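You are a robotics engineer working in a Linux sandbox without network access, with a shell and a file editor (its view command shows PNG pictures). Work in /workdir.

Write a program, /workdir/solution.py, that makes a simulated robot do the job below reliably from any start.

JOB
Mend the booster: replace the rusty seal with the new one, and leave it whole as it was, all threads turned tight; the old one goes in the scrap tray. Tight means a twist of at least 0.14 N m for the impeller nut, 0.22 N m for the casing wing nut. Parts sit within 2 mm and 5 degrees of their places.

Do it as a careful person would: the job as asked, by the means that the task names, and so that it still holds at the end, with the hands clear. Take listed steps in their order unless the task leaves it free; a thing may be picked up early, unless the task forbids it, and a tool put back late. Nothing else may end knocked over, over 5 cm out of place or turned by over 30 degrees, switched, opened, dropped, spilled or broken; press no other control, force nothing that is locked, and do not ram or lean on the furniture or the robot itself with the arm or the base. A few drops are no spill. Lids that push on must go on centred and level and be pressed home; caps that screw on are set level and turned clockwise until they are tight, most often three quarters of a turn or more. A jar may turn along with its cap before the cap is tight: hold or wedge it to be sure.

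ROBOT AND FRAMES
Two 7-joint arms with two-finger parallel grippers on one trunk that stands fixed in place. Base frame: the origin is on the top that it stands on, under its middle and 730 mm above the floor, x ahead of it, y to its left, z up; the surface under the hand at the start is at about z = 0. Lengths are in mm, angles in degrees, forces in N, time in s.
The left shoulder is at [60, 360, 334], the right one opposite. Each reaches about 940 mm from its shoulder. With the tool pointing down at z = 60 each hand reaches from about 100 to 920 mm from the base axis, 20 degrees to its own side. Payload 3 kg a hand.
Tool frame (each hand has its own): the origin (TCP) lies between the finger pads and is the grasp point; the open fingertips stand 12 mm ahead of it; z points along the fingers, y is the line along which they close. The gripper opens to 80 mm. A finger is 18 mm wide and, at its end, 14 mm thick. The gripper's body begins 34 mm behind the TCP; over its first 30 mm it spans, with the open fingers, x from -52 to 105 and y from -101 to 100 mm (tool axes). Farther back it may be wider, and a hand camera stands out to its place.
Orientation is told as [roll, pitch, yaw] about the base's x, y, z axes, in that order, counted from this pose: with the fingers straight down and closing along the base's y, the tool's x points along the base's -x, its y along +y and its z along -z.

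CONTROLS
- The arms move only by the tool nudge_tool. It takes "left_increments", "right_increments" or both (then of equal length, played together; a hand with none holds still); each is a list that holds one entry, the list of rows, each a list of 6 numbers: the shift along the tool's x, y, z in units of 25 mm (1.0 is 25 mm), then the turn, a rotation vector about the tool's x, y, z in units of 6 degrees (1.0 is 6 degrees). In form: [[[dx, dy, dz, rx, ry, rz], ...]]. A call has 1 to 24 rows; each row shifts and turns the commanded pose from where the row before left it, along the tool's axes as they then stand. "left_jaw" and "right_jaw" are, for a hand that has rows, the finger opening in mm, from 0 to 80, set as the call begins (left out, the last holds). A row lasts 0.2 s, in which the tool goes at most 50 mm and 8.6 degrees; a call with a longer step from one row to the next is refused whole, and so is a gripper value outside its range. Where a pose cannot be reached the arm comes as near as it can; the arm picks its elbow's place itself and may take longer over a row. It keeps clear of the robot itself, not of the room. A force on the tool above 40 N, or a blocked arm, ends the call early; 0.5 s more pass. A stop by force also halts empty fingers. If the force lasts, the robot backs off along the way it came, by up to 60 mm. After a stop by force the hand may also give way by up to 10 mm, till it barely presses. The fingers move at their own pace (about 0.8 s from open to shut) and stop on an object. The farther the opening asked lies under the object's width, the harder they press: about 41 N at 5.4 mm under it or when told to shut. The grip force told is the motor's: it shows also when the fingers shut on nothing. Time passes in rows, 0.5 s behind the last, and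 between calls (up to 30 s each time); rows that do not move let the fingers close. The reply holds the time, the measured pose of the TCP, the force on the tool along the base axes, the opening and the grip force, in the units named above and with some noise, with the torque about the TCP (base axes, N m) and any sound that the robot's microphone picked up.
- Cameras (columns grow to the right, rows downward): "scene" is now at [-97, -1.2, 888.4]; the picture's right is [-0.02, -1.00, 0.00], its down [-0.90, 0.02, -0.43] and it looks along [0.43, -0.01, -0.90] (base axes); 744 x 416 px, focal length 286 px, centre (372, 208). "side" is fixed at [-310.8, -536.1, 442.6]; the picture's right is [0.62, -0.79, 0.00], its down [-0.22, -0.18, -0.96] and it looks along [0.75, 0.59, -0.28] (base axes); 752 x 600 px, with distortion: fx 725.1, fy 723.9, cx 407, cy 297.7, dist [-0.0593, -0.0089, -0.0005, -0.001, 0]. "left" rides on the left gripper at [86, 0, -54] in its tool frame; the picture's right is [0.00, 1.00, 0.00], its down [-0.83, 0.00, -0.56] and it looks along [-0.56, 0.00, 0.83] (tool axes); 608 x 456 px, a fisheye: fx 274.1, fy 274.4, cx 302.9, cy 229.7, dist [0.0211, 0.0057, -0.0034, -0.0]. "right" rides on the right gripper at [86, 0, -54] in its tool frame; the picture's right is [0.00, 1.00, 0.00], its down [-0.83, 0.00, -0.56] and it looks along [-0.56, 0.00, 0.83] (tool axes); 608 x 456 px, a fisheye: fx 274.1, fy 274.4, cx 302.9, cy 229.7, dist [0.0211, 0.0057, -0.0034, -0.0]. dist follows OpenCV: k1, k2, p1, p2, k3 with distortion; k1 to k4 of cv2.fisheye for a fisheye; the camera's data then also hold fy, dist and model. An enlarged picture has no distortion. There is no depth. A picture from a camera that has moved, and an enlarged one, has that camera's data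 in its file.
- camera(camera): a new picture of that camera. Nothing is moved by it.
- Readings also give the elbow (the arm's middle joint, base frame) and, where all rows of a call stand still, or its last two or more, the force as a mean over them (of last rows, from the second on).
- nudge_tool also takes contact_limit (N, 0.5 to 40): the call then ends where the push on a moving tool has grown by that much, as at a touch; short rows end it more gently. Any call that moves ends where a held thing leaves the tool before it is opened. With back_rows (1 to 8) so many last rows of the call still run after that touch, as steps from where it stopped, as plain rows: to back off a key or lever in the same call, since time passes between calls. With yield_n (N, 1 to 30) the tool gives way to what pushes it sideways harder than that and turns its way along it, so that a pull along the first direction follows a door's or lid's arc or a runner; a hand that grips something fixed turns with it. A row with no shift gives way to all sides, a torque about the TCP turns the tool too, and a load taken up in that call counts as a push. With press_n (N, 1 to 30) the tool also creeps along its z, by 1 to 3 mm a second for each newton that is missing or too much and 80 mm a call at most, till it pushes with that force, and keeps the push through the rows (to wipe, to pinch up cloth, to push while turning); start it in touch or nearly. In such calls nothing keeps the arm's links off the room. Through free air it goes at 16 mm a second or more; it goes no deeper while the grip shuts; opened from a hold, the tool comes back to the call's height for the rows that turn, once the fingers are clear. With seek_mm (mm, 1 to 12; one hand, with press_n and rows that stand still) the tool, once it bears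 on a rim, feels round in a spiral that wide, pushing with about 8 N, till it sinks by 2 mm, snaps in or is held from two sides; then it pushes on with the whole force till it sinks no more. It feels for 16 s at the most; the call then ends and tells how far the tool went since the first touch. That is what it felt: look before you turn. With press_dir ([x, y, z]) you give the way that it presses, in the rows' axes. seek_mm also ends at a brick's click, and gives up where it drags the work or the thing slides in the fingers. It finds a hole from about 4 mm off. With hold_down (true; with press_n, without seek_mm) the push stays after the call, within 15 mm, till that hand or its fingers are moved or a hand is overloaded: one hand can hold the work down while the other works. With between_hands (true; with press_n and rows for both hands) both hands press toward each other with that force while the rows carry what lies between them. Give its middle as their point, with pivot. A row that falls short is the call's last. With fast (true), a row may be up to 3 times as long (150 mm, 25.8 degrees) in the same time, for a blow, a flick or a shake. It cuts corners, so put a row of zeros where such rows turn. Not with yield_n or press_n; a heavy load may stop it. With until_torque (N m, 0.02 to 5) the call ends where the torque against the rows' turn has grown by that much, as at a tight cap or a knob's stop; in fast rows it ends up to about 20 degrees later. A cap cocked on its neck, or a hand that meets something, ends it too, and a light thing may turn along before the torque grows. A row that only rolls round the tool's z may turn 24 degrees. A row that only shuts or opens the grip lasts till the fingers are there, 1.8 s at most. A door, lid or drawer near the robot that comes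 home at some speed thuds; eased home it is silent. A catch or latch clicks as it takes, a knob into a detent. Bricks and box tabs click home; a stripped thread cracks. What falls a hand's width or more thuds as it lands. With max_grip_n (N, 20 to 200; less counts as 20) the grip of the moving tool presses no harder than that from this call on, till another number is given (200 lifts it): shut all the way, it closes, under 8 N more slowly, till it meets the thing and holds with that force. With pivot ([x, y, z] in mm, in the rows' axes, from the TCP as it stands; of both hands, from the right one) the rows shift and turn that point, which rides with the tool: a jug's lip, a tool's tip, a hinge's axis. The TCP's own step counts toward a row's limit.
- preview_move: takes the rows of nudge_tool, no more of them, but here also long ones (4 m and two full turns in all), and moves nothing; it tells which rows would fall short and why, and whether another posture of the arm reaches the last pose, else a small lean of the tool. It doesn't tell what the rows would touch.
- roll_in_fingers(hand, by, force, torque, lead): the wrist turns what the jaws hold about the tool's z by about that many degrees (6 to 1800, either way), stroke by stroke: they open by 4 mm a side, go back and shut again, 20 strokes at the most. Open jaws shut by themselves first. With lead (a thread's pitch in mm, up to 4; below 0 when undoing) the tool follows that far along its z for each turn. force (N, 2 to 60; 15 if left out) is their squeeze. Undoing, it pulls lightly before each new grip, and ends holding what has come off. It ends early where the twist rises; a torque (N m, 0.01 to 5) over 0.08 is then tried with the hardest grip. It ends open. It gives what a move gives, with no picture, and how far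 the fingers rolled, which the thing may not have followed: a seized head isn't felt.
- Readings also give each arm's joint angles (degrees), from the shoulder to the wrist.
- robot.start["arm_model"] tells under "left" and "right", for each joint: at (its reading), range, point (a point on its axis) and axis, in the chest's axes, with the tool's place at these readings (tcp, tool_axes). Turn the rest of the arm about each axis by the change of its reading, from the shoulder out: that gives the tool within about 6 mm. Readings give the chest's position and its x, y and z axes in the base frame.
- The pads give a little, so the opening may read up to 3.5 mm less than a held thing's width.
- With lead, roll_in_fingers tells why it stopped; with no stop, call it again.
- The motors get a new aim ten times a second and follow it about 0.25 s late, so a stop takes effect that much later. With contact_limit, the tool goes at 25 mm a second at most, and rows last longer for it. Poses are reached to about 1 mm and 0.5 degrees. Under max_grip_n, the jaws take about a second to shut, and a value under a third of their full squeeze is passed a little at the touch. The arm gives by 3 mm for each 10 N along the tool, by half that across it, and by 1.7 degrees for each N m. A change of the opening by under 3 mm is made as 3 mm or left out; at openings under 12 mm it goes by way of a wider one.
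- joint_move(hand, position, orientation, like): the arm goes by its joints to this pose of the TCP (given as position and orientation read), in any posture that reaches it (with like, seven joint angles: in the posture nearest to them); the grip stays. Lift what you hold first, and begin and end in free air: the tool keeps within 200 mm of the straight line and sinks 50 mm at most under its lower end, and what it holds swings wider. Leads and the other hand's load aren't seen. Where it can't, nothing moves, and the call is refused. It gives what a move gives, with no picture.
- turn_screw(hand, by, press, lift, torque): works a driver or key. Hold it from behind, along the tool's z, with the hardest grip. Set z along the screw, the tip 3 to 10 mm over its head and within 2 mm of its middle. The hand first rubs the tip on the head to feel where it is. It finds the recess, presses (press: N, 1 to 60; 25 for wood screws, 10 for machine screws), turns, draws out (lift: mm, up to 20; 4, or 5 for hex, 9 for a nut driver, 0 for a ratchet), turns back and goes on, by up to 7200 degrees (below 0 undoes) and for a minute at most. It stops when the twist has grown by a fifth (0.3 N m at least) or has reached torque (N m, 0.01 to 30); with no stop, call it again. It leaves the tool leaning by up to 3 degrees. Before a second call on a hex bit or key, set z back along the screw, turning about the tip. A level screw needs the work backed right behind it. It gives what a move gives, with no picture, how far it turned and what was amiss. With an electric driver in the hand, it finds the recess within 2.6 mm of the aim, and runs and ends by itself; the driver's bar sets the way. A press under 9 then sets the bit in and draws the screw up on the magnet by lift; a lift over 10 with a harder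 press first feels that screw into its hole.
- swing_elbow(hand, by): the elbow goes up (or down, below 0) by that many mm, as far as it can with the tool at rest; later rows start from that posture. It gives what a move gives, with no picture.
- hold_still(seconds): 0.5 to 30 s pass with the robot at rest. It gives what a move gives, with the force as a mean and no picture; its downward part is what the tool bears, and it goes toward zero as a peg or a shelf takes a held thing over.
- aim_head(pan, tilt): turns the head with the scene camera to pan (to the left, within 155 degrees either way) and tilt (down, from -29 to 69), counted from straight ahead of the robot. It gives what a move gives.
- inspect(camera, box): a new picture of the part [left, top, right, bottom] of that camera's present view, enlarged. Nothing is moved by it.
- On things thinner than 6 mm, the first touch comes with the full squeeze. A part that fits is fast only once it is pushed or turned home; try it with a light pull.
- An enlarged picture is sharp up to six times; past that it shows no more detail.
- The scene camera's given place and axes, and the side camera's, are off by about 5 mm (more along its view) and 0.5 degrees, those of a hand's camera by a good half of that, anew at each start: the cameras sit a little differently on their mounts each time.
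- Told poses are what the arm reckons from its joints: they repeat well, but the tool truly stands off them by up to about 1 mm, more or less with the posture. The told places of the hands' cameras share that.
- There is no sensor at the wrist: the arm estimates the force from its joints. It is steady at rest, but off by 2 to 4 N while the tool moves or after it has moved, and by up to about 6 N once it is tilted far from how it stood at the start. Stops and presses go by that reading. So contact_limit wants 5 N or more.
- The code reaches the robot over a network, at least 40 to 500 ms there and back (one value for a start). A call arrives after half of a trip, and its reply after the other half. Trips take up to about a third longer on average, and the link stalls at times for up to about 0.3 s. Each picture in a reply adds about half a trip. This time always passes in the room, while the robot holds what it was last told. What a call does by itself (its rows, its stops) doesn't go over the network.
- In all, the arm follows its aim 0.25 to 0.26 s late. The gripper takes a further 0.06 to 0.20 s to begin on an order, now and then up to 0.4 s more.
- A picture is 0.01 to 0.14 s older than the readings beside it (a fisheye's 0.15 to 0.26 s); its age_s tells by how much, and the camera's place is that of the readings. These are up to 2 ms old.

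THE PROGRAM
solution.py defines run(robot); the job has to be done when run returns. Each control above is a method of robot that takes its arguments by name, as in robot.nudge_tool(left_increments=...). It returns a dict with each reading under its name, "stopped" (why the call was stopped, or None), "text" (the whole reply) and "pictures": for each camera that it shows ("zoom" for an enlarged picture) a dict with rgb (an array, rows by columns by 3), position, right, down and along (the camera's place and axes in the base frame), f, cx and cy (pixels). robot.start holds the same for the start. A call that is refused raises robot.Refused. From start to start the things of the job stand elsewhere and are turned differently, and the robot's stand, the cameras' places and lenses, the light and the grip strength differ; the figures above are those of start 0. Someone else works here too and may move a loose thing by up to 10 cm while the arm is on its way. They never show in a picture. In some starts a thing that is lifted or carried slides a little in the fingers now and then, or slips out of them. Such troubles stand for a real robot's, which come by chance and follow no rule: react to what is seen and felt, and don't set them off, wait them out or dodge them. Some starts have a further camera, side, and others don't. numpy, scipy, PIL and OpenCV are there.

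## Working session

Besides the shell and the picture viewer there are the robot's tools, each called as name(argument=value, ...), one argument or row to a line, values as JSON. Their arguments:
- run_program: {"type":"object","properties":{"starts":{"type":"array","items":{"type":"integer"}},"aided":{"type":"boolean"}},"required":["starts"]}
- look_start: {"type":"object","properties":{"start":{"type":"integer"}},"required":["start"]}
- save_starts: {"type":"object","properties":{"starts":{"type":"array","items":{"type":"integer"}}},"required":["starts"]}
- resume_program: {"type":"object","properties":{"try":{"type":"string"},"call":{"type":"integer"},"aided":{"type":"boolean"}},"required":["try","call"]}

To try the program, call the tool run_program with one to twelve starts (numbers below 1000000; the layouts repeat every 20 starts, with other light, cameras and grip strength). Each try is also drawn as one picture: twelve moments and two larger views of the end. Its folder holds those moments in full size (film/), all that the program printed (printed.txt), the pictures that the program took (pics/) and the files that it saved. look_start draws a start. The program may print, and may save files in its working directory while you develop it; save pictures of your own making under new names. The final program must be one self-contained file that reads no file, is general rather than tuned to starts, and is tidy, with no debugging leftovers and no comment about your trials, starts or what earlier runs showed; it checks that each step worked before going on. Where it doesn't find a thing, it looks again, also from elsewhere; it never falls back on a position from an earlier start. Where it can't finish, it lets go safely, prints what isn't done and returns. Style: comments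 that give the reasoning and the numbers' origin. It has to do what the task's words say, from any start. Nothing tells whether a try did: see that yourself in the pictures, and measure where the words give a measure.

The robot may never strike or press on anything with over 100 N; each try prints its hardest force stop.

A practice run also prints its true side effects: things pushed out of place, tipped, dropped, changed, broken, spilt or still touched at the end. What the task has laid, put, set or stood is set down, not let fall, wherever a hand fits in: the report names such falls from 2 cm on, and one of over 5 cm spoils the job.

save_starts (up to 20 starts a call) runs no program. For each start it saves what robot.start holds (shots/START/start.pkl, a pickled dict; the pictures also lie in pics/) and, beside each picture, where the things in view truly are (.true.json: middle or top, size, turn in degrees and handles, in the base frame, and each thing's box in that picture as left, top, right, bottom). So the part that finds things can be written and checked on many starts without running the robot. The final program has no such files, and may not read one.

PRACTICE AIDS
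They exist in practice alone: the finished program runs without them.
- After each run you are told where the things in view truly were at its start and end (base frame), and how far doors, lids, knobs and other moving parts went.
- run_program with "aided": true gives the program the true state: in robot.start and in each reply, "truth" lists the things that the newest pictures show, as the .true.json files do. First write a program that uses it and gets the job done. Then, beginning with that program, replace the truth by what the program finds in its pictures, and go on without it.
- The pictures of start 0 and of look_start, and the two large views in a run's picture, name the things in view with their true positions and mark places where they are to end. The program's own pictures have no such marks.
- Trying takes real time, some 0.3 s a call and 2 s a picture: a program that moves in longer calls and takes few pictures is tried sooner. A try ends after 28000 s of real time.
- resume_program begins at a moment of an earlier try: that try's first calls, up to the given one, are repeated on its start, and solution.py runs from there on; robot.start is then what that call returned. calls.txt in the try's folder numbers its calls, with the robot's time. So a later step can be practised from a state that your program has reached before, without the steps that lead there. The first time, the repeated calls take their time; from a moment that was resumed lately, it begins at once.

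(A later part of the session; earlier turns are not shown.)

```bash
cd /workdir && cat src/70_hand.py
```

```text
# ------------------------------------------------------------------ finding and handling

SEEN = 0.55  # share of an outline on edges from which a part counts as found
LEANS = (0, 12, 24, 35, -12, -24, 40)
SLANTS = (0, 12, 24, 35, -15, -30, -45)  # leans for what has fallen
THINNEST = 2.0  # a wing is 4 thick, and the pads give


def stilt(lean):
    """How high the TCP has to stay over a top: the hand's lowest corner is a fingertip's or the bracket's."""
    corners = np.array([(9, 0, FINGERTIP), (-9, 0, FINGERTIP), (105, 0, -57), (-52, 0, -43)])
    return (-corners @ tool_axes(0, lean)[2] + [0, 0, 3, 3]).max()


def grip_height(part, lean):
    return max(part.grip + 9.5 * abs(math.sin(math.radians(lean))), stilt(lean))


class Hand:
    """Finds, takes and sets down parts with the right arm.

    `hold` is the held part's foot in the tool's axes, then the part's yaw less the hand's, and the
    lean at which the part hangs upright.
    """

    def __init__(self, robot):
        self.robot = robot
        self.arm = Arm(robot, 'right')
        self.camera = HandCamera(robot, self.arm)
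        self.bench = Bench(self.arm.shoulder)
        self.held = self.hold = None

    # -- moving

    def height(self):
        """Of the TCP on its ways. A part is carried just over the studs, so that it can't fall far."""
        part = self.held
        return STUD_TOP + 15 + part.grip + part.fallen * part.radius / 2 if part else TRAVEL

    def move(self, *targets, **options):
        """As Arm.go, with an eye on the held part: without it the fingers shut further."""
        part, arrived = self.held, self.arm.go(*targets, **options)
        if part and self.arm.opening < (THINNEST if part.fallen else part.width - 3):
            self.held, part.where, part.fallen = None, upright(self.arm.position), True
            raise Mishap(f'the {part.name} slipped out of the fingers')
        return arrived

    def follow(self, legs, **options):
        """Go through lists of poses, and set the elbow right after each. False if stopped."""
        for leg in legs:
            if not self.move(*leg, rest=1, **options):
                return False
            self.arm.raise_elbow()
        return True

    def rise(self):
        if self.arm.aim[2] < self.height() - 5:
            self.arm.raise_elbow()
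            if not self.follow([[aloft(self.arm.aim, self.height())]]):
                raise Mishap(f'the arm was stopped as it rose ({self.arm.stop})')
        if not self.held:
            self.arm.untwist()

    def travel(self, target, jaw=None):
        """The way down is taken at half speed, and 60 at a time since the elbow drifts most there."""
        arm = self.arm
        self.rise()
        boxes = hand_boxes(max(arm.opening, jaw or 0), self.held)
        way = self.way(aloft(target, self.height()), boxes, self.bench.cloud())
        if way is None:
            self.bench.barred.append(target)
            raise Mishap('the hand finds no free way')
        stages = between(way[-1], [target], 60, 7.5) if target[2] < way[-1][2] else []
        if not (self.follow([way], jaw=jaw) and self.follow([[stage] for stage in stages], step=20)):
            self.bench.barred.append(target)
            raise Mishap(f'the arm was stopped on its way ({arm.stop})')
        arm.trim(0.6)

    def way(self, target, boxes, cloud):
        """Up, across and down along the fingers; by way of the pump, or over the leaflet, if need be."""
        low = self.height()
        start, end = aloft(self.arm.aim, low), aloft(target, low)
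        over_pump = pose(self.bench.pump, low, (start[3] + end[3]) / 2)
        least = min(0, self.bench.clearance([start], boxes, cloud) - 1)
        for z, stops in itertools.product(sorted({low, low + 18, TRAVEL, 290, 350}), ([], [over_pump])):
            corners = [pose(there, max(there[2], z), *there[3:]) for there in (start, *stops, end)]
            across = map(self.arm.unfolded, between(start, corners, 40, 7.5))
            way = [start, *across, end, target]
            if self.bench.clearance(between(start, way, 20, 12), boxes, cloud) > least and self.arm.can_reach(*way):
                return way
        return None

    def choose(self, targets, boxes, cloud, margin):
        """The first of the poses that the hand can get to with that much room to spare, or None."""
        for target in targets:
            if (self.arm.span(target) >= FOLDED + 3 and not self.bench.bars(target)
                    and self.bench.clearance([target], boxes, cloud) >= margin and self.way(target, boxes, cloud)):
                return target
        return None

    def yaws(self, point, phase=0.0, period=15.0, best=None):
        """The hand's yaws over a point that equal `phase`; first those near `best`, or easy for the wrist."""
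        middle = self.arm.middle_yaw(point)
        yaws = middle + wrap(phase - middle, period) + np.arange(-360, 361, period)
        best = middle if best is None else best
        return sorted(yaws[abs(yaws - middle) <= 150], key=lambda yaw: abs(yaw - best))

    def hover(self, point, anew=False):
        """Go where the camera sees a point, as nearly over it as can be; `anew` from 110 or more farther on."""
        def lens(there):
            return there[:3] + tool_axes(*there[3:]) @ self.camera.offset

        def sees(there):  # far off the lens's axis, enlarged pictures are smeared
            ray = (point[:3] - lens(there)) @ tool_axes(*there[3:])
            return (ray @ self.camera.mount['along'] > 0.7 * np.linalg.norm(ray)
                    and not (anew and gap(lens(there), lens(self.arm.aim)) < 110))

        places = [point[:2] + (self.bench.pump[:2] - point[:2]) * share for share in (0, 0.25, 0.5, 0.75, 1)]
        # The camera looks back under the hand, so it should be on the side away from the pump.
        outward = bearing(point, self.bench.pump)
        targets = (pose(place, self.height(), yaw) for place in places
                   for yaw in sorted(self.yaws(place, period=30), key=lambda yaw: abs(wrap(yaw - outward))))
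        target = self.choose(filter(sees, targets), hand_boxes(self.arm.opening, self.held), self.bench.cloud(), MARGIN)
        if target is None:
            raise Trouble('there is no free place to look from')
        self.travel(target)

    # -- finding

    def sight(self, part, guess, reach, turn):
        """Look closely for a part near a guess, from where the hand is. Returns its pose or None."""
        view = self.camera.look(guess[:3] + [0, 0, part.height / 2], part.radius + reach + 10)
        where, share = fit(view, part, guess, grid(reach, 0.5), 0.5, turn)
        return where if share >= SEEN else None

    def scan(self, part, middle):
        """The same within 110, as far as someone may move it. That picture is coarse, so likenesses are checked."""
        view = self.camera.look(middle[:3], part.radius + 120)
        shifts = grid(110, 1.8)
        known = [other.where for other in PARTS if other is not part and other.where is not None]
        for _ in range(3):
            for where in known:
                shifts = shifts[np.linalg.norm(middle[:2] + shifts[:, :2] - where[:2], axis=1) > 18]
            likeness, share = fit(view, part, middle, shifts, 1.8, 180)
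            where = self.sight(part, likeness, 5, 15) if share > SEEN else None
            if where is not None:
                return where
            known = [likeness]
        return None

    def two_views(self, point, radius):
        """Pictures of a place from two sides, or none if the hand can't get there."""
        views = []
        try:
            for anew in (False, True):
                self.hover(point, anew)
                views.append(self.camera.look(point, radius))
        except Trouble:
            return []
        return views

    def suspects(self, part):
        """Places where a fallen part's middle may be: likely ones ever farther round, then doubtful ones."""
        bench, level, doubtful = self.bench, max(part.height / 2, 10), []
        last, top = upright(part.where, level)[:3], bench.pump[:3] + [0, 0, 120]
        # Over the pump it is mostly caught by the tip of its own shaft or stud.
        yield upright(bench.seat(part), 140 if part.side else 123)[:3] if gap(last, top) < 70 else last
        stations = [spot for spot in last + grid(690, 115) if bench.holds(spot) and gap(spot, bench.shoulder) < STRETCHED + 55]
        for station in sorted([top] + stations, key=lambda spot: gap(spot, last) - spot[2] / 2):
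            if station is top:
                shifts = np.concatenate([grid(75, 3) + [0, 0, z] for z in range(-30, 31, 5)])
            else:
                shifts = grid(110, 2.5)
            places, views = bench.vacant(station + shifts, part), self.two_views(station, 100 if station is top else 130)
            for rank, (score, place) in enumerate(blobs(views, part, places) if views and len(places) else []):
                if score > 0.28 and rank < 4:
                    yield place
                else:
                    doubtful.append((score, place))
        for _, place in sorted(doubtful, key=lambda entry: -entry[0])[:40]:
            yield place

    def hunt(self, part):
        """The pose of a part that may lie anywhere and anyhow."""
        reach, tried = 20 if part.radius > 20 else 10, []  # how far a patch of colour may be off its middle
        for place in self.suspects(part):
            if all(np.linalg.norm(place - other) > reach / 2 for other in tried):
                tried.append(place)
                views = self.two_views(place, min(part.radius, 42) + reach + 8)
                where, share = fit_fallen(views, part, place, reach) if views else (None, 0)
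                if share >= part.proof and not self.bench.explains(part, where):
                    return where
        raise Trouble(f"the {part.name} isn't to be seen anywhere")

    def find(self, part):
        """Look where the part stood and round that place; hunt for it if it isn't there or has fallen."""
        last, where = upright(part.where, 0, part.where[3]), None
        if not part.fallen and part.where[2] < 50:
            self.hover(last)
            where = self.sight(part, last, 15, 30)
            where = self.scan(part, last) if where is None else where
        if where is None:
            part.where = self.hunt(part)
            if np.hypot(*part.where[4:]) < 15 and part.where[2] < 8 and gap(part.where, self.bench.tray) > 60:
                where = self.sight(part, upright(part.where), 4, 180)
        part.fallen = where is None
        part.where = part.where if part.fallen else where

    def find_tray(self):
        """Look where the tray was, and then round that place."""
        last = self.bench.tray
        for offset in sorted(grid(150, 100), key=np.linalg.norm):
            self.hover(last[:3] + offset)
            score, where = spot_tray(self.camera.look(last[:3] + offset, 190), last[:3] + offset, 130)
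            if score > 0.5:
                self.bench.tray = where
                return
        raise Trouble("the scrap tray isn't to be seen")

    # -- taking

    def grips(self, part, leans):
        """Poses for taking a part off the bench. Held as it was set down, it goes back turned as it was."""
        where, best = part.where, None if part.home is None else part.home[3]
        skews = (0, -9, 9, -18, 18, -27, 27) if part.side else (0,)  # wings have 29 of play in the fingers
        for lean, skew in itertools.product(leans, skews):
            for yaw in self.yaws(where, where[3] + skew, part.period or 5, best):
                yield pose(where, where[2] + grip_height(part, lean), yaw, lean)

    def choose_grip(self, part, cloud):
        """Upright if possible, or None. The boxes and balls err on the big side, so at a pinch 2 will do."""
        for leans, margin in (([0], ROOMY), (LEANS, MARGIN), (LEANS, 2)):
            target = self.choose(self.grips(part, leans), hand_boxes(part.jaw), cloud, margin)
            if target is not None:
                return target
        return None

    def grasp(self, part, target):
        """Come down round a part whose place is known, and shut. True if it is in the fingers."""
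        arm = self.arm
        if not (arm.settle(backed(target, min(part.height, 25) + FINGERTIP + 3 - min(part.grip, 15)))
                and arm.go(target, step=3, contact_limit=8)):
            return False
        arm.jaws(0)
        if abs(arm.opening - part.width) > 2:
            arm.jaws(part.jaw)
            return False
        hand = arm.measured()
        offset = (part.where[:3] - hand[:3]) @ tool_axes(*hand[3:])
        self.hold = np.array([offset[0], 0.0, offset[2], part.where[3] - hand[3], hand[4]])
        self.held, part.where = part, None
        return True

    def take(self, part):
        """Take a part off the bench, with the hand upright.

        From a cramped place it is first fetched out with a leaning hand. It may be moved at any
        time, so the hand looks again on its way down.
        """
        for _ in range(7):
            target = self.stand(part)
            if target[4]:
                self.reserve(part, target[4])
            elif part.home is None:
                part.home = target
            self.travel(backed(target, 50), jaw=part.jaw)
            where = self.sight(part, part.where, 4, 10)
            if where is None:
                continue
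            target[:2], target[3] = where[:2], target[3] + wrap(where[3] - part.where[3], 180)
            part.where = where
            if self.grasp(part, target):
                if not target[4]:
                    return
                self.park()
        raise Trouble(f"the {part.name} couldn't be taken")

    def stand(self, part):
        """See to it that a part stands on the bench with room to be taken. Returns the pose for that."""
        for _ in range(7):
            self.find(part)
            target = None if part.fallen else self.choose_grip(part, self.bench.cloud(part))
            if target is not None:
                return target
            self.salvage(part)
        raise Trouble(f"the {part.name} couldn't be stood upright")

    # -- picking up what has fallen

    def pinch(self, part, yaw, lean):
        """A grip on a part as it lies: the pose, the part's width in it, and how poor it is, in degrees."""
        axes = tool_axes(yaw, lean)
        points = corners(part) @ axes
        flanks = [points[side * points[:, 1] > (side * points[:, 1]).max() - 1] for side in (-1, 1)]
        left, right = (flank.mean(0) for flank in flanks)
        skew = math.degrees(math.acos((right - left)[1] / np.linalg.norm(right - left)))
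        # The tips go 7 past the flanks. If the bench stops them, their low corner takes the part.
        tcp, lowest = (left + right) / 2 - [0, 0, FINGERTIP - 7], (points @ axes[2]).min() + stilt(lean)
        tcp[0] -= np.sign(lean) * np.clip(lowest - tcp @ axes[2], 0, 4.5)
        tcp[2] += max(lowest - tcp @ axes[2], 0) / axes[2, 2]
        bite = min(np.minimum(FINGERTIP - z, 9 - np.abs(x)).max() for x, _, z in ((flank - tcp).T for flank in flanks))
        return np.array([*axes @ tcp, yaw, lean]), np.ptp(points[:, 1]), 2 * skew + np.interp(bite, (1, 3, 5), (99, 10, 0))

    def rescues(self, part):
        """Ways to pick up a part: (pose, width, leans needed where it is set down). The best come first.

        From 12 degrees any part rocks gently onto its foot. From over 42 it may fall back, so then
        there must be room to take it again with the opposite lean.
        """
        top, ways = attitude(part.where)[:, 2], []
        for yaw, lean in itertools.product(self.yaws(part.where, bearing((0, 0), top), 10), SLANTS):
            target, width, flaw = self.pinch(part, yaw, lean)
            for final in SLANTS + (-55, -63) if flaw < 45 and self.arm.can_lean(target, yaw, lean) else ():
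                upness = tool_axes(yaw, final)[2] @ tool_axes(yaw, lean).T @ top
                tilt = math.degrees(math.acos(np.clip(abs(upness) if part.reversible else upness, -1, 1)))
                leans = (final,) if tilt < 42 else (final, 24 if final <= 0 else -45)
                ways.append((np.interp(tilt, (12, 42, 43, 180), (12, 42, 80, 150)) + 0.2 * (abs(lean) + abs(final)) + flaw, target, width, leans))
        return [way[1:] for way in sorted(ways, key=lambda way: way[0])]

    def choose_rescue(self, part):
        """The best of these ways that there is room for, with the opening to use.

        At a pinch the hand stands aside and one finger draws the part in. Last, the fingers may brush
        low things, which are loose or flat.
        """
        cloud, ways = self.bench.cloud(part), self.rescues(part)
        cloud = cloud[np.linalg.norm(cloud[:, :2] - corners(part).mean(0)[:2], axis=1) > 6]  # a shaft in its bore
        slim = cloud - np.outer(cloud[:, 2] + cloud[:, 3] < 30, [0, 0, 0, 3])
        has_place = functools.cache(lambda leans: next(self.homes(part, *leans), None) is not None)
        for slack, asides, near, margin in ((12, [0], cloud, MARGIN), (8, [0, -20, 20], cloud, 0),
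                                            (6, [0, -20, 20], slim, -5.5)):
            tried = set()
            for (centred, width, leans), aside in itertools.product(ways, asides):
                target, jaw = centred + [*aside * spin(centred[3])[:, 1], 0, 0], width + slack + 2 * abs(aside)
                if jaw > 80 or tuple(target) in tried:
                    continue
                if self.choose([target], hand_boxes(jaw), near, margin) is None:
                    tried.add(tuple(target))
                elif has_place(leans):
                    return target, width, jaw, leans
        raise Trouble(f'the hand has no room to take the {part.name}')

    def salvage(self, part):
        """Pick up a part however it lies, and set it down in the open, turned toward upright."""
        arm = self.arm
        part.fallen, part.home = True, None
        target, width, jaw, leans = self.choose_rescue(part)
        self.reserve(part, *leans)
        self.travel(backed(target, 45), jaw=jaw)
        arm.go(backed(target, -1.5), step=2, contact_limit=8)
        # Fingers that slid over the part would wedge it against the bench, so at first they stop short.
        for opening in (width - 6, 0):
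            if arm.position[2] < target[2] + 8 and arm.opening > width - 5:
                arm.jaws(opening)
        if not width - 5 < arm.opening < width + 3:
            self.bench.barred.append(target)
            self.let_go(jaw)
            return
        hand, turned, last = arm.measured(), tool_axes(0, leans[0]), part.where
        hanging = (np.vstack([corners(part)[1], last[:3]]) - hand[:3]) @ tool_axes(*hand[3:]) @ turned.T
        foot = np.array([*hanging.mean(0)[:2], min(hanging[:, 2].min(), -stilt(leans[0]))])
        self.held, self.hold, part.where = part, np.array([*(foot @ turned), 0, leans[0]]), None
        if last[2] > 50 and not self.move(arm.raised(STUD_TOP + 10 - last[2]), step=4):  # it may be on the shaft
            self.release(last)
            raise Mishap(f'the {part.name} is caught on the pump')
        self.park()
        part.home = None

    # -- holding

    def carried(self):
        """Where the held part should be."""
        hand = self.arm.measured()
        foot = hand[:3] + tool_axes(*hand[3:]) @ self.hold[:3]
        return upright(foot, foot[2], hand[3] + self.hold[3])

    def bring(self, where, yaw, tilt=0.0):
        """The hand's pose that puts the held part's foot at `where`."""
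        lean = self.hold[4] + tilt
        return np.array([*(where[:3] - tool_axes(yaw, lean) @ self.hold[:3]), yaw, lean])

    def has_slid(self):
        """True if the held part's outline isn't within 1.7 of where it should be, as the camera sees it."""
        part, expected = self.held, self.carried()
        view = self.camera.look(expected[:3] + [0, 0, part.grip * 0.6], part.radius + 12)
        strokes = outline_at(view, part, expected)
        turns = range(-30, 31, 6) if part.side else [0]  # wings have play between the fingers
        best = search(view, strokes, [expected + [0, 0, 0, turn, 0, 0] for turn in turns], grid(1, 0.5), 0.4)
        where, share = refine(view, strokes, best[1], np.diag([1, 1, 1, 3, 2, 2]))
        expected[3] = where[3]
        found, due = (view.project(placed(strokes, there).mean(1)) for there in (where, expected))
        return share < 0.45 or np.sqrt(((found - due) ** 2).sum(1).mean()) > 1.7 * view.scale(where[:3])

    # -- setting down

    def set_down(self, target):
        """Lower the held part till it touches, with the hand near that pose; let go and draw back."""
        self.travel(aloft(target, target[2] + 25))
        if self.move(target + [0, 0, 6, 0, 0], step=3, contact_limit=8):
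            self.move(target - [0, 0, 4, 0, 0], step=1, contact_limit=6)
        foot = self.carried()
        self.release(upright(foot, 0, foot[3]))

    def release(self, where):
        part, self.held = self.held, None
        part.where = where
        self.let_go(max(part.jaw, self.arm.opening + 8))

    def let_go(self, jaw):
        self.arm.jaws(jaw)
        self.arm.go(backed(self.arm.aim, 30), step=15)
        self.arm.rebase()

    def is_bare(self, home, radius):
        """True if nothing over 4 mm wide lies there; the cracks between the planks are narrower."""
        spot = np.append(home[:2], 0)
        self.hover(spot)
        view = self.camera.look(spot, radius + 10)
        x, y = np.meshgrid(*[np.arange(-radius, radius, 1.5)] * 2)
        wood = sample(view.paint('wood'), view.project(spot + np.dstack([x, y, 0 * x])))
        other = (wood < 0.5) & (np.hypot(x, y) < radius)
        return cv2.erode(other.astype(np.uint8), np.ones((3, 3), np.uint8)).sum() < 6

    def suits(self, part, home, cloud, *leans):
        """True if there is room for the hand at that home, upright and with these leans.

        A fallen part that is being turned over doesn't stay, so it needs less room.
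        """
        boxes, passing = hand_boxes(part.jaw, part), part.fallen and any(leans)
        poses = [pose(home, grip_height(part, lean), home[3], lean) for lean in {0, *leans}]
        if passing and not all(self.arm.can_lean(home, home[3], lean) for lean in leans):
            return False
        return (self.bench.clearance(poses, boxes, cloud) >= (MARGIN if passing else ROOMY)
                and (passing or not self.bench.hinders(part, home))
                and all(self.choose([there], boxes, cloud, 0) is not None for there in poses))

    def homes(self, part, *leans):
        """Poses for setting a part aside, at places 40 or more apart."""
        cloud, found = self.bench.cloud(part, homes=True), []
        for spot in self.bench.free_spots(part):
            for yaw in self.yaws(spot, period=10)[:24]:
                home = pose(spot, part.grip, yaw)
                if all(gap(home, other) >= 40 for other in found) and self.suits(part, home, cloud, *leans):
                    found.append(home)
                    yield home

    def reserve(self, part, *leans):
        """See that nothing else lies at a part's home, or else find it another."""
        planned = part.home is not None and self.suits(part, part.home, self.bench.cloud(part), *leans)
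        for home in itertools.chain([part.home] if planned else [], self.homes(part, *leans)):
            if (part.where is not None and gap(part.where, home) < 2 * part.radius) or self.is_bare(home, part.radius + 15):
                part.home = home
                return
        raise Trouble(f'there is no free place for the {part.name}')

    def park(self):
        part = self.held
        if part.home is None or self.bench.bars(self.bring(upright(part.home), part.home[3])):
            self.reserve(part, round(self.hold[4]))
        self.set_down(self.bring(upright(part.home), part.home[3]))
```

```bash
cd /workdir && cat src/80_job.py
```

```text
# ------------------------------------------------------------------ the job

PUSH = 28.0  # a push fit takes up to 25 N; the robot stops at 40
GIVE = 0.3  # mm that the arm yields along the tool for each N
LOWEST = 102.0  # for the TCP over the shaft: below it the camera's bracket meets a stud
TRAY_FLOOR = 4.0
TURNS = 5.5  # that a nut runs freely; both threads have about six
DOUBT = 0.4  # N m: the twist's reading scatters by 0.1, and this is four times that
SHUT = (4, 0, 0)  # a twirl's wait for the fingers: 0.8 s


class Job(Hand):
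    """The work on the pump."""

    # -- getting to know the bench

    def survey(self):
        """With both arms out of the way, the head camera shows roughly where everything is."""
        left, bench = Arm(self.robot, 'left'), self.bench
        left.go(pose(left.aim, max(left.aim[2], 400), 0), pose((430, 380), 650, 0))
        self.arm.go(pose(self.arm.aim, max(self.arm.aim[2], 400), 0), pose((470, -400), 480, 0), jaw=80)
        self.robot.aim_head(pan=0, tilt=64)
        head = View(self.robot.camera(camera='scene')['pictures']['scene'])
        head.learn_wood()
        bench.pump, bench.leaflet, bench.tray = spot_pump(head)[1], spot_leaflet(head)[1], spot_tray(head)[1]
        bench.walls, NEW_SEAL.where = spot_walls(head), spot_seal(head)[1]

    def measure_pump(self):
        """Views all round the pump give its place and the hand camera's mounting error together."""
        bench, views = self.bench, []
        self.arm.go(pose(bench.pump, 400, 45), pose(bench.pump, 260, 90), rest=1)
        self.camera.learn_wood()
        view = self.camera.look(bench.pump[:3] + [0, 0, 135], 100)
        starts = [upright(bench.pump, 0, yaw) for yaw in range(-12, 13, 3)]
        rough = search(view, closed_pump(), starts, grid(35, 1), 1.0)[1]
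        for shift, z, yaw in (((0, 0), 178, 90), ((0, 0), 178, 0), ((0, 0), 178, 180),
                              ((0, 55), 190, 90), ((-45, -15), 215, 90), ((45, -15), 215, 90)):
            if not self.arm.go(pose(rough[:2] + shift, z, yaw), rest=1):
                raise Trouble(f'the arm was stopped over the pump ({self.arm.stop})')
            views.append(self.camera.look(rough[:3] + [0, 0, 137], 85))
        self.camera.error, pump, shares = calibrate(views, closed_pump(), rough)
        if np.median(shares) < SEEN:
            raise Trouble("the pump couldn't be measured")
        # The head camera's error shifts all that it saw alike.
        for where in (bench.leaflet, bench.tray, NEW_SEAL.where):
            where[:2] += pump[:2] - bench.pump[:2]
        bench.pump = pump
        for part in STACK + [OLD_SEAL]:
            part.where = self.bench.seat(part)

    def share_bench(self, seal):
        """Plan where the parts will stand, so that the hand keeps its room at the new seal and the tray.

        The casing takes most room, so it gets the first place that leaves some for all the others.
        """
        self.find(seal)
        stripped = self.bench.cloud(*PARTS)
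        seal.pickup, OLD_SEAL.home = self.choose_grip(seal, stripped), self.choose_tray_pose(OLD_SEAL, stripped)
        leans = {part: 0.0 for part in STACK[::-1] if part is not CASING}
        if seal.pickup is not None and seal.pickup[4]:
            leans = {seal: seal.pickup[4], **leans}
        for CASING.home in self.homes(CASING):
            for part, lean in leans.items():
                part.home = next(self.homes(part, lean), None)
                if part.home is None:
                    break
            else:
                return
            for part in leans:
                part.home = None
        raise Trouble('there is no room on the bench for the parts')

    def work_yaw(self, part):
        """The studs must pass beside the hand's body; with the casing, the camera must see both lugs."""
        return self.bench.pump[3] + (0 if part is CASING else 90)

    def on_pump(self, part):
        """Look whether a part is on its shaft or stud, and note its height and yaw there.

        One that has slipped may lie askew and stand in the hand's way, so the first look is from afar.
        """
        seat, close = self.bench.seat(part), max(SHAFT_TOP, part.seat + part.height) + 32
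        for z in [TRAVEL] * part.fallen + [close]:
            above = pose(seat, z, self.work_yaw(part))
            if gap(self.arm.aim, seat) < 3 and self.arm.aim[2] > z - 8:
                self.follow([[above]], step=20, jaw=part.jaw)
            else:
                self.travel(above, jaw=part.jaw)
            view = self.camera.look(seat[:3] + [0, 0, part.height], part.radius + 22)
            lifts = np.outer(np.arange(-2, STUD_TOP - part.seat, 0.5), [0, 0, 1])
            where, share = fit(view, part, seat, lifts, 0.5, 180 if part.pitch else 0)
            if share < 0.45:  # less than on the bench, as the shaft hides some of it
                return False
        # The picture tells heights to about a millimetre; the finer check is by touch.
        part.where = upright(seat, where[2] if where[2] > part.seat + 2.5 else part.seat, where[3])
        part.fallen = False
        return True

    def is_seated(self, part):
        return self.on_pump(part) and part.where[2] == part.seat

    # -- nuts

    def grip_nut(self, nut, offset):
        """Grip a nut on its thread, with the wrist about `offset` degrees from the middle of its range."""
        yaw = self.arm.middle_yaw(nut.where) + offset
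        target = pose(nut.where, nut.where[2] + nut.grip, yaw + wrap(nut.where[3] - yaw, nut.period))
        self.arm.go(backed(target, 30))
        if not self.grasp(nut, target):
            raise Mishap(f"the {nut.name} couldn't be gripped")

    def stroke(self, nut, turn, **options):
        """Shut the fingers and turn, following the thread."""
        wait = [SHUT] if self.arm.opening > nut.width + 4 else []
        return self.arm.twirl(*wait, (math.ceil(abs(turn) / 23), turn, nut.pitch * turn / 360), (1, 0, 0),
                              jaw=0, **options)

    def regrip(self, nut, foot, turn):
        """Open, and roll the hand back round a nut whose foot is at that height."""
        arm = self.arm
        target = pose(self.bench.seat(nut), max(foot, nut.seat) + nut.grip, arm.aim[3])
        lift = 5 if nut.side else 0  # for the fingers' shanks to pass over the casing's inlet
        shift = arm.rows([target + [0, 0, lift, 0, 0]])
        arm.aim, arm.aim_axes = target + [0, 0, lift, 0, 0], tool_axes(target[3])
        if not arm.twirl((3, 0, 0), (math.ceil(abs(turn) / 23), turn, 0), (2, 0, -lift),
                         jaw=nut.jaw, lead_in=shift):
            self.release(upright(target, foot))
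            raise Mishap(f'the fingers were stopped at the {nut.name}')
        arm.trim(0.6)

    def is_fast(self):
        """A light pull. The arm gives some 3 mm for 10 N, so on a threaded nut the hand stays behind."""
        before = self.arm.position[2]
        self.arm.twirl((2, 0, 3.5), (1, 0, 0))
        return self.arm.position[2] - before < 2.2

    def unscrew(self, nut):
        """Half a turn brings wings and flats back as they stood, so that is the length of a stroke."""
        foot, end = nut.where[2], self.arm.middle_yaw(nut.where) + 90
        loose = nut.seat + 3.8 * nut.pitch  # from here on it may be off its thread
        self.grip_nut(nut, -30)
        if foot > loose and not self.is_fast():
            return
        for _ in range(24):
            turn = end - self.arm.aim[3]
            self.stroke(nut, turn)
            foot += 0.85 * nut.pitch * turn / 360  # the nut lags in the fingers
            if foot > loose and not self.is_fast():
                return
            self.regrip(nut, foot, -180)
        self.release(self.bench.seat(nut))
        raise Trouble(f"the {nut.name} doesn't come off")

    def start_thread(self, nut):
        """Set the held nut on its thread and turn it till it takes. Returns how far it has turned."""
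        arm = self.arm
        turn = arm.middle_yaw(self.bench.seat(nut)) - 90 - arm.aim[3]
        for _ in range(3):
            self.lower(nut.seat + 3 * nut.pitch, 6)
            self.stroke(nut, turn)
            if self.is_fast():
                return -turn
            arm.twirl((math.ceil(-turn / 23), -turn, 0))
        raise Mishap(f"the {nut.name} doesn't take its thread")

    def drive(self, nut, free, twist):
        """Turn the held nut down, fast for the `free` degrees and then in steps, till that twist is felt.

        The robot's own torque stop is set off by a fast stroke's noise, so it serves only as a guard.
        """
        arm, foot = self.arm, self.carried()[2]
        end = arm.middle_yaw(self.bench.seat(nut)) - 90
        for _ in range(150):
            if arm.aim[3] < end + 2:
                self.regrip(nut, foot, 180)
            before = arm.aim[3]
            self.stroke(nut, -min(max(free, 8), before - end), until_torque=0.7)
            free -= before - arm.aim[3]
            foot -= nut.pitch * (before - arm.aim[3]) / 360
            # The impeller nut's flats force the fingers apart at about 0.45 N m, and then turn no more.
            if arm.twist > twist or arm.opening > nut.width + 1.2:
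                break
        else:
            self.release(self.bench.seat(nut))
            raise Trouble(f"the {nut.name} doesn't get tight")
        self.release(self.bench.seat(nut))
        if not self.is_seated(nut):
            raise Mishap(f'the {nut.name} binds before it is down')

    def tighten(self, nut):
        if not self.is_seated(nut):
            raise Trouble(f"the {nut.name} isn't on its seat")
        self.grip_nut(nut, 40)
        self.drive(nut, 0, nut.tight + DOUBT)

    # -- taking apart

    def take_off(self, part):
        """Take a part that `on_pump` has just seen off its shaft or stud."""
        if part.pitch:
            self.unscrew(part)
            return
        if not self.grasp(part, pose(part.where, part.where[2] + part.grip, self.arm.aim[3])):
            raise Mishap(f"the {part.name} couldn't be gripped")
        if not self.move(self.arm.raised(STUD_TOP + 3 - self.carried()[2]), step=4):
            self.release(self.carried())
            raise Mishap(f"the {part.name} doesn't come off")

    def remove(self, part):
        """Get a part off the pump and standing on the bench."""
        self.reserve(part)
        if self.on_pump(part):
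            self.take_off(part)
            self.park()
            return
        if not self.suits(part, self.stand(part), self.bench.cloud(part, homes=True)):
            self.reserve(part)
            self.take(part)
            self.park()

    def tray_poses(self, part):
        """Poses for setting a part on the tray's floor; close to the shoulder the hand has to lean."""
        tray = self.bench.tray
        for lean in (0, 12, 20, 28):
            dip = part.radius * math.sin(math.radians(lean))  # of its rim, from which it rocks upright
            for shift in sorted(grid(30, 10), key=np.linalg.norm):
                spot = tray[:3] + spin(tray[3]) @ shift + [0, 0, TRAY_FLOOR + dip]
                yield from (backed(pose(spot, spot[2], yaw, lean), part.grip) for yaw in self.yaws(spot, tray[3]))

    def choose_tray_pose(self, part, cloud):
        target = self.choose(self.tray_poses(part), hand_boxes(part.jaw, part), cloud, 4)
        if target is None:
            raise Trouble('the hand has no room at the scrap tray')
        return target

    def scrap(self, part):
        """Stand the old seal in the tray, and see that it is there."""
        if self.on_pump(part):
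            self.take_off(part)
        else:
            self.take(part)
        self.find_tray()
        self.set_down(self.choose_tray_pose(part, self.bench.cloud()))
        self.find_tray()
        where = self.sight(part, upright(self.bench.tray, TRAY_FLOOR), 42, 0)
        if where is None:
            part.fallen = True
            raise Mishap(f"the {part.name} isn't to be seen in the tray")
        part.where = where

    # -- putting together

    def present(self, part):
        """Fetch a part and hold it squarely, 3 over the studs' tips."""
        over = upright(self.bench.seat(part), STUD_TOP + 3, self.bench.pump[3])
        self.take(part)
        yaw = self.work_yaw(part)
        if part is CASING:  # it has to face as it did
            yaw = self.yaws(over, over[3] - self.hold[3], 360)[0]
        elif part.pitch:  # for a long first stroke
            yaw = self.arm.middle_yaw(over) + 140
        self.travel(self.bring(over + [0, 0, 5, 0, 0, 0], yaw))
        if self.has_slid():
            raise Mishap(f'the {part.name} has slid in the fingers')
        self.arm.settle(self.bring(over, yaw))

    def lower(self, depth, force):
        """Slide the held part down to that height of its foot. Returns how far short it stops."""
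        self.move(self.arm.raised(depth - self.carried()[2] - GIVE * force), step=1.5, contact_limit=force)
        return self.carried()[2] - depth

    def press_home(self, part, force):
        """Push on a part's top with the fingertips. Returns how far over its seat it then stands."""
        arm = self.arm
        above = pose(self.bench.seat(part), *arm.aim[2:4])
        arm.go(above, rest=2, jaw=16)  # the shaft is 12 thick
        touch = part.seat + part.height + FINGERTIP
        arm.go(pose(above, touch - GIVE * force, above[3]), step=1.5, rest=2, contact_limit=force + 2)
        short = arm.position[2] - touch
        arm.go(above, step=10)
        arm.rebase()
        return short

    def push_on(self, part):
        """Slide the held part down its shaft or studs, and press it home if it is a tight fit."""
        depth = max(part.seat, LOWEST + GIVE * PUSH - part.grip)
        if self.lower(depth, 7) > 1 and self.carried()[2] < SHAFT_TOP - 3:  # else it stands on the tip
            self.lower(depth, PUSH)
        short = self.carried()[2] - part.seat
        if short > part.guided:
            raise Mishap(f"the {part.name} doesn't go on")
        self.release(self.carried())
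        for force in (PUSH, PUSH + 4, PUSH + 8):
            if short > 0.9:
                short = self.press_home(part, force)
        if short > 1.5 or not self.is_seated(part):  # of the 2 mm allowed, 0.5 is left to the measurement
            raise Mishap(f"the {part.name} doesn't go home")

    def install(self, part):
        if (part.fallen or part.where[2] > 50) and self.on_pump(part):  # left there by the last try
            self.remove(part)
        self.present(part)
        if part.pitch:
            free = 360 * TURNS - self.start_thread(part)
            # One wing nut alone would tilt the casing, so the first is only run up snug for now.
            self.drive(part, free, DOUBT if part is RIGHT_NUT else part.tight + DOUBT)
        else:
            self.push_on(part)
        part.home = part.pickup = None

    # -- the whole

    def empty_hand(self):
        if self.held:
            self.move(self.arm.raised(max(STUD_TOP + 3 - self.carried()[2], 0)), step=4)
            self.park()

    def persist(self, step, part):
        """Do a step; after a mishap set down what is in the hand and begin it again."""
        for _ in range(5):
            try:
                self.empty_hand()
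                step(part)
                return
            except Mishap as mishap:
                print(f'Trying again: {mishap}.')
                last = mishap
        raise Trouble(last)

    def plan(self):
        steps = [('find', self.share_bench, NEW_SEAL)]
        steps += [('take off', self.remove, part) for part in STACK]
        steps += [('scrap', self.scrap, OLD_SEAL)]
        steps += [('put on', self.install, part) for part in [NEW_SEAL] + STACK[::-1]]
        return steps + [('tighten', self.tighten, nut) for nut in (RIGHT_NUT, LEFT_NUT)]

    def withdraw(self):
        """Set down whatever is still held, and lift the hand clear."""
        try:
            self.empty_hand()
        except Trouble as trouble:
            print(f'Not set aside: {trouble}.')
        if self.held:  # then on whatever lies under it
            self.arm.go(self.arm.raised(-self.carried()[2] - 3), step=3, contact_limit=8)
            if self.arm.stop != 'out of reach':
                self.release(self.carried())
        self.arm.go(aloft(self.arm.aim), pose(aloft(self.arm.aim), 330, self.arm.aim[3]))


def mend(job):
    steps = job.plan()
    try:
        job.survey()
        job.measure_pump()
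        job.find_tray()
        while steps:
            job.persist(*steps[0][1:])
            steps.pop(0)
        print('The booster is mended.')
    except Trouble as trouble:
        print(f'Stopped: {trouble}. Not done: ' + ', '.join(f'{verb} the {part.name}' for verb, _, part in steps))
    job.withdraw()


def run(robot):
    mend(Job(robot))
```

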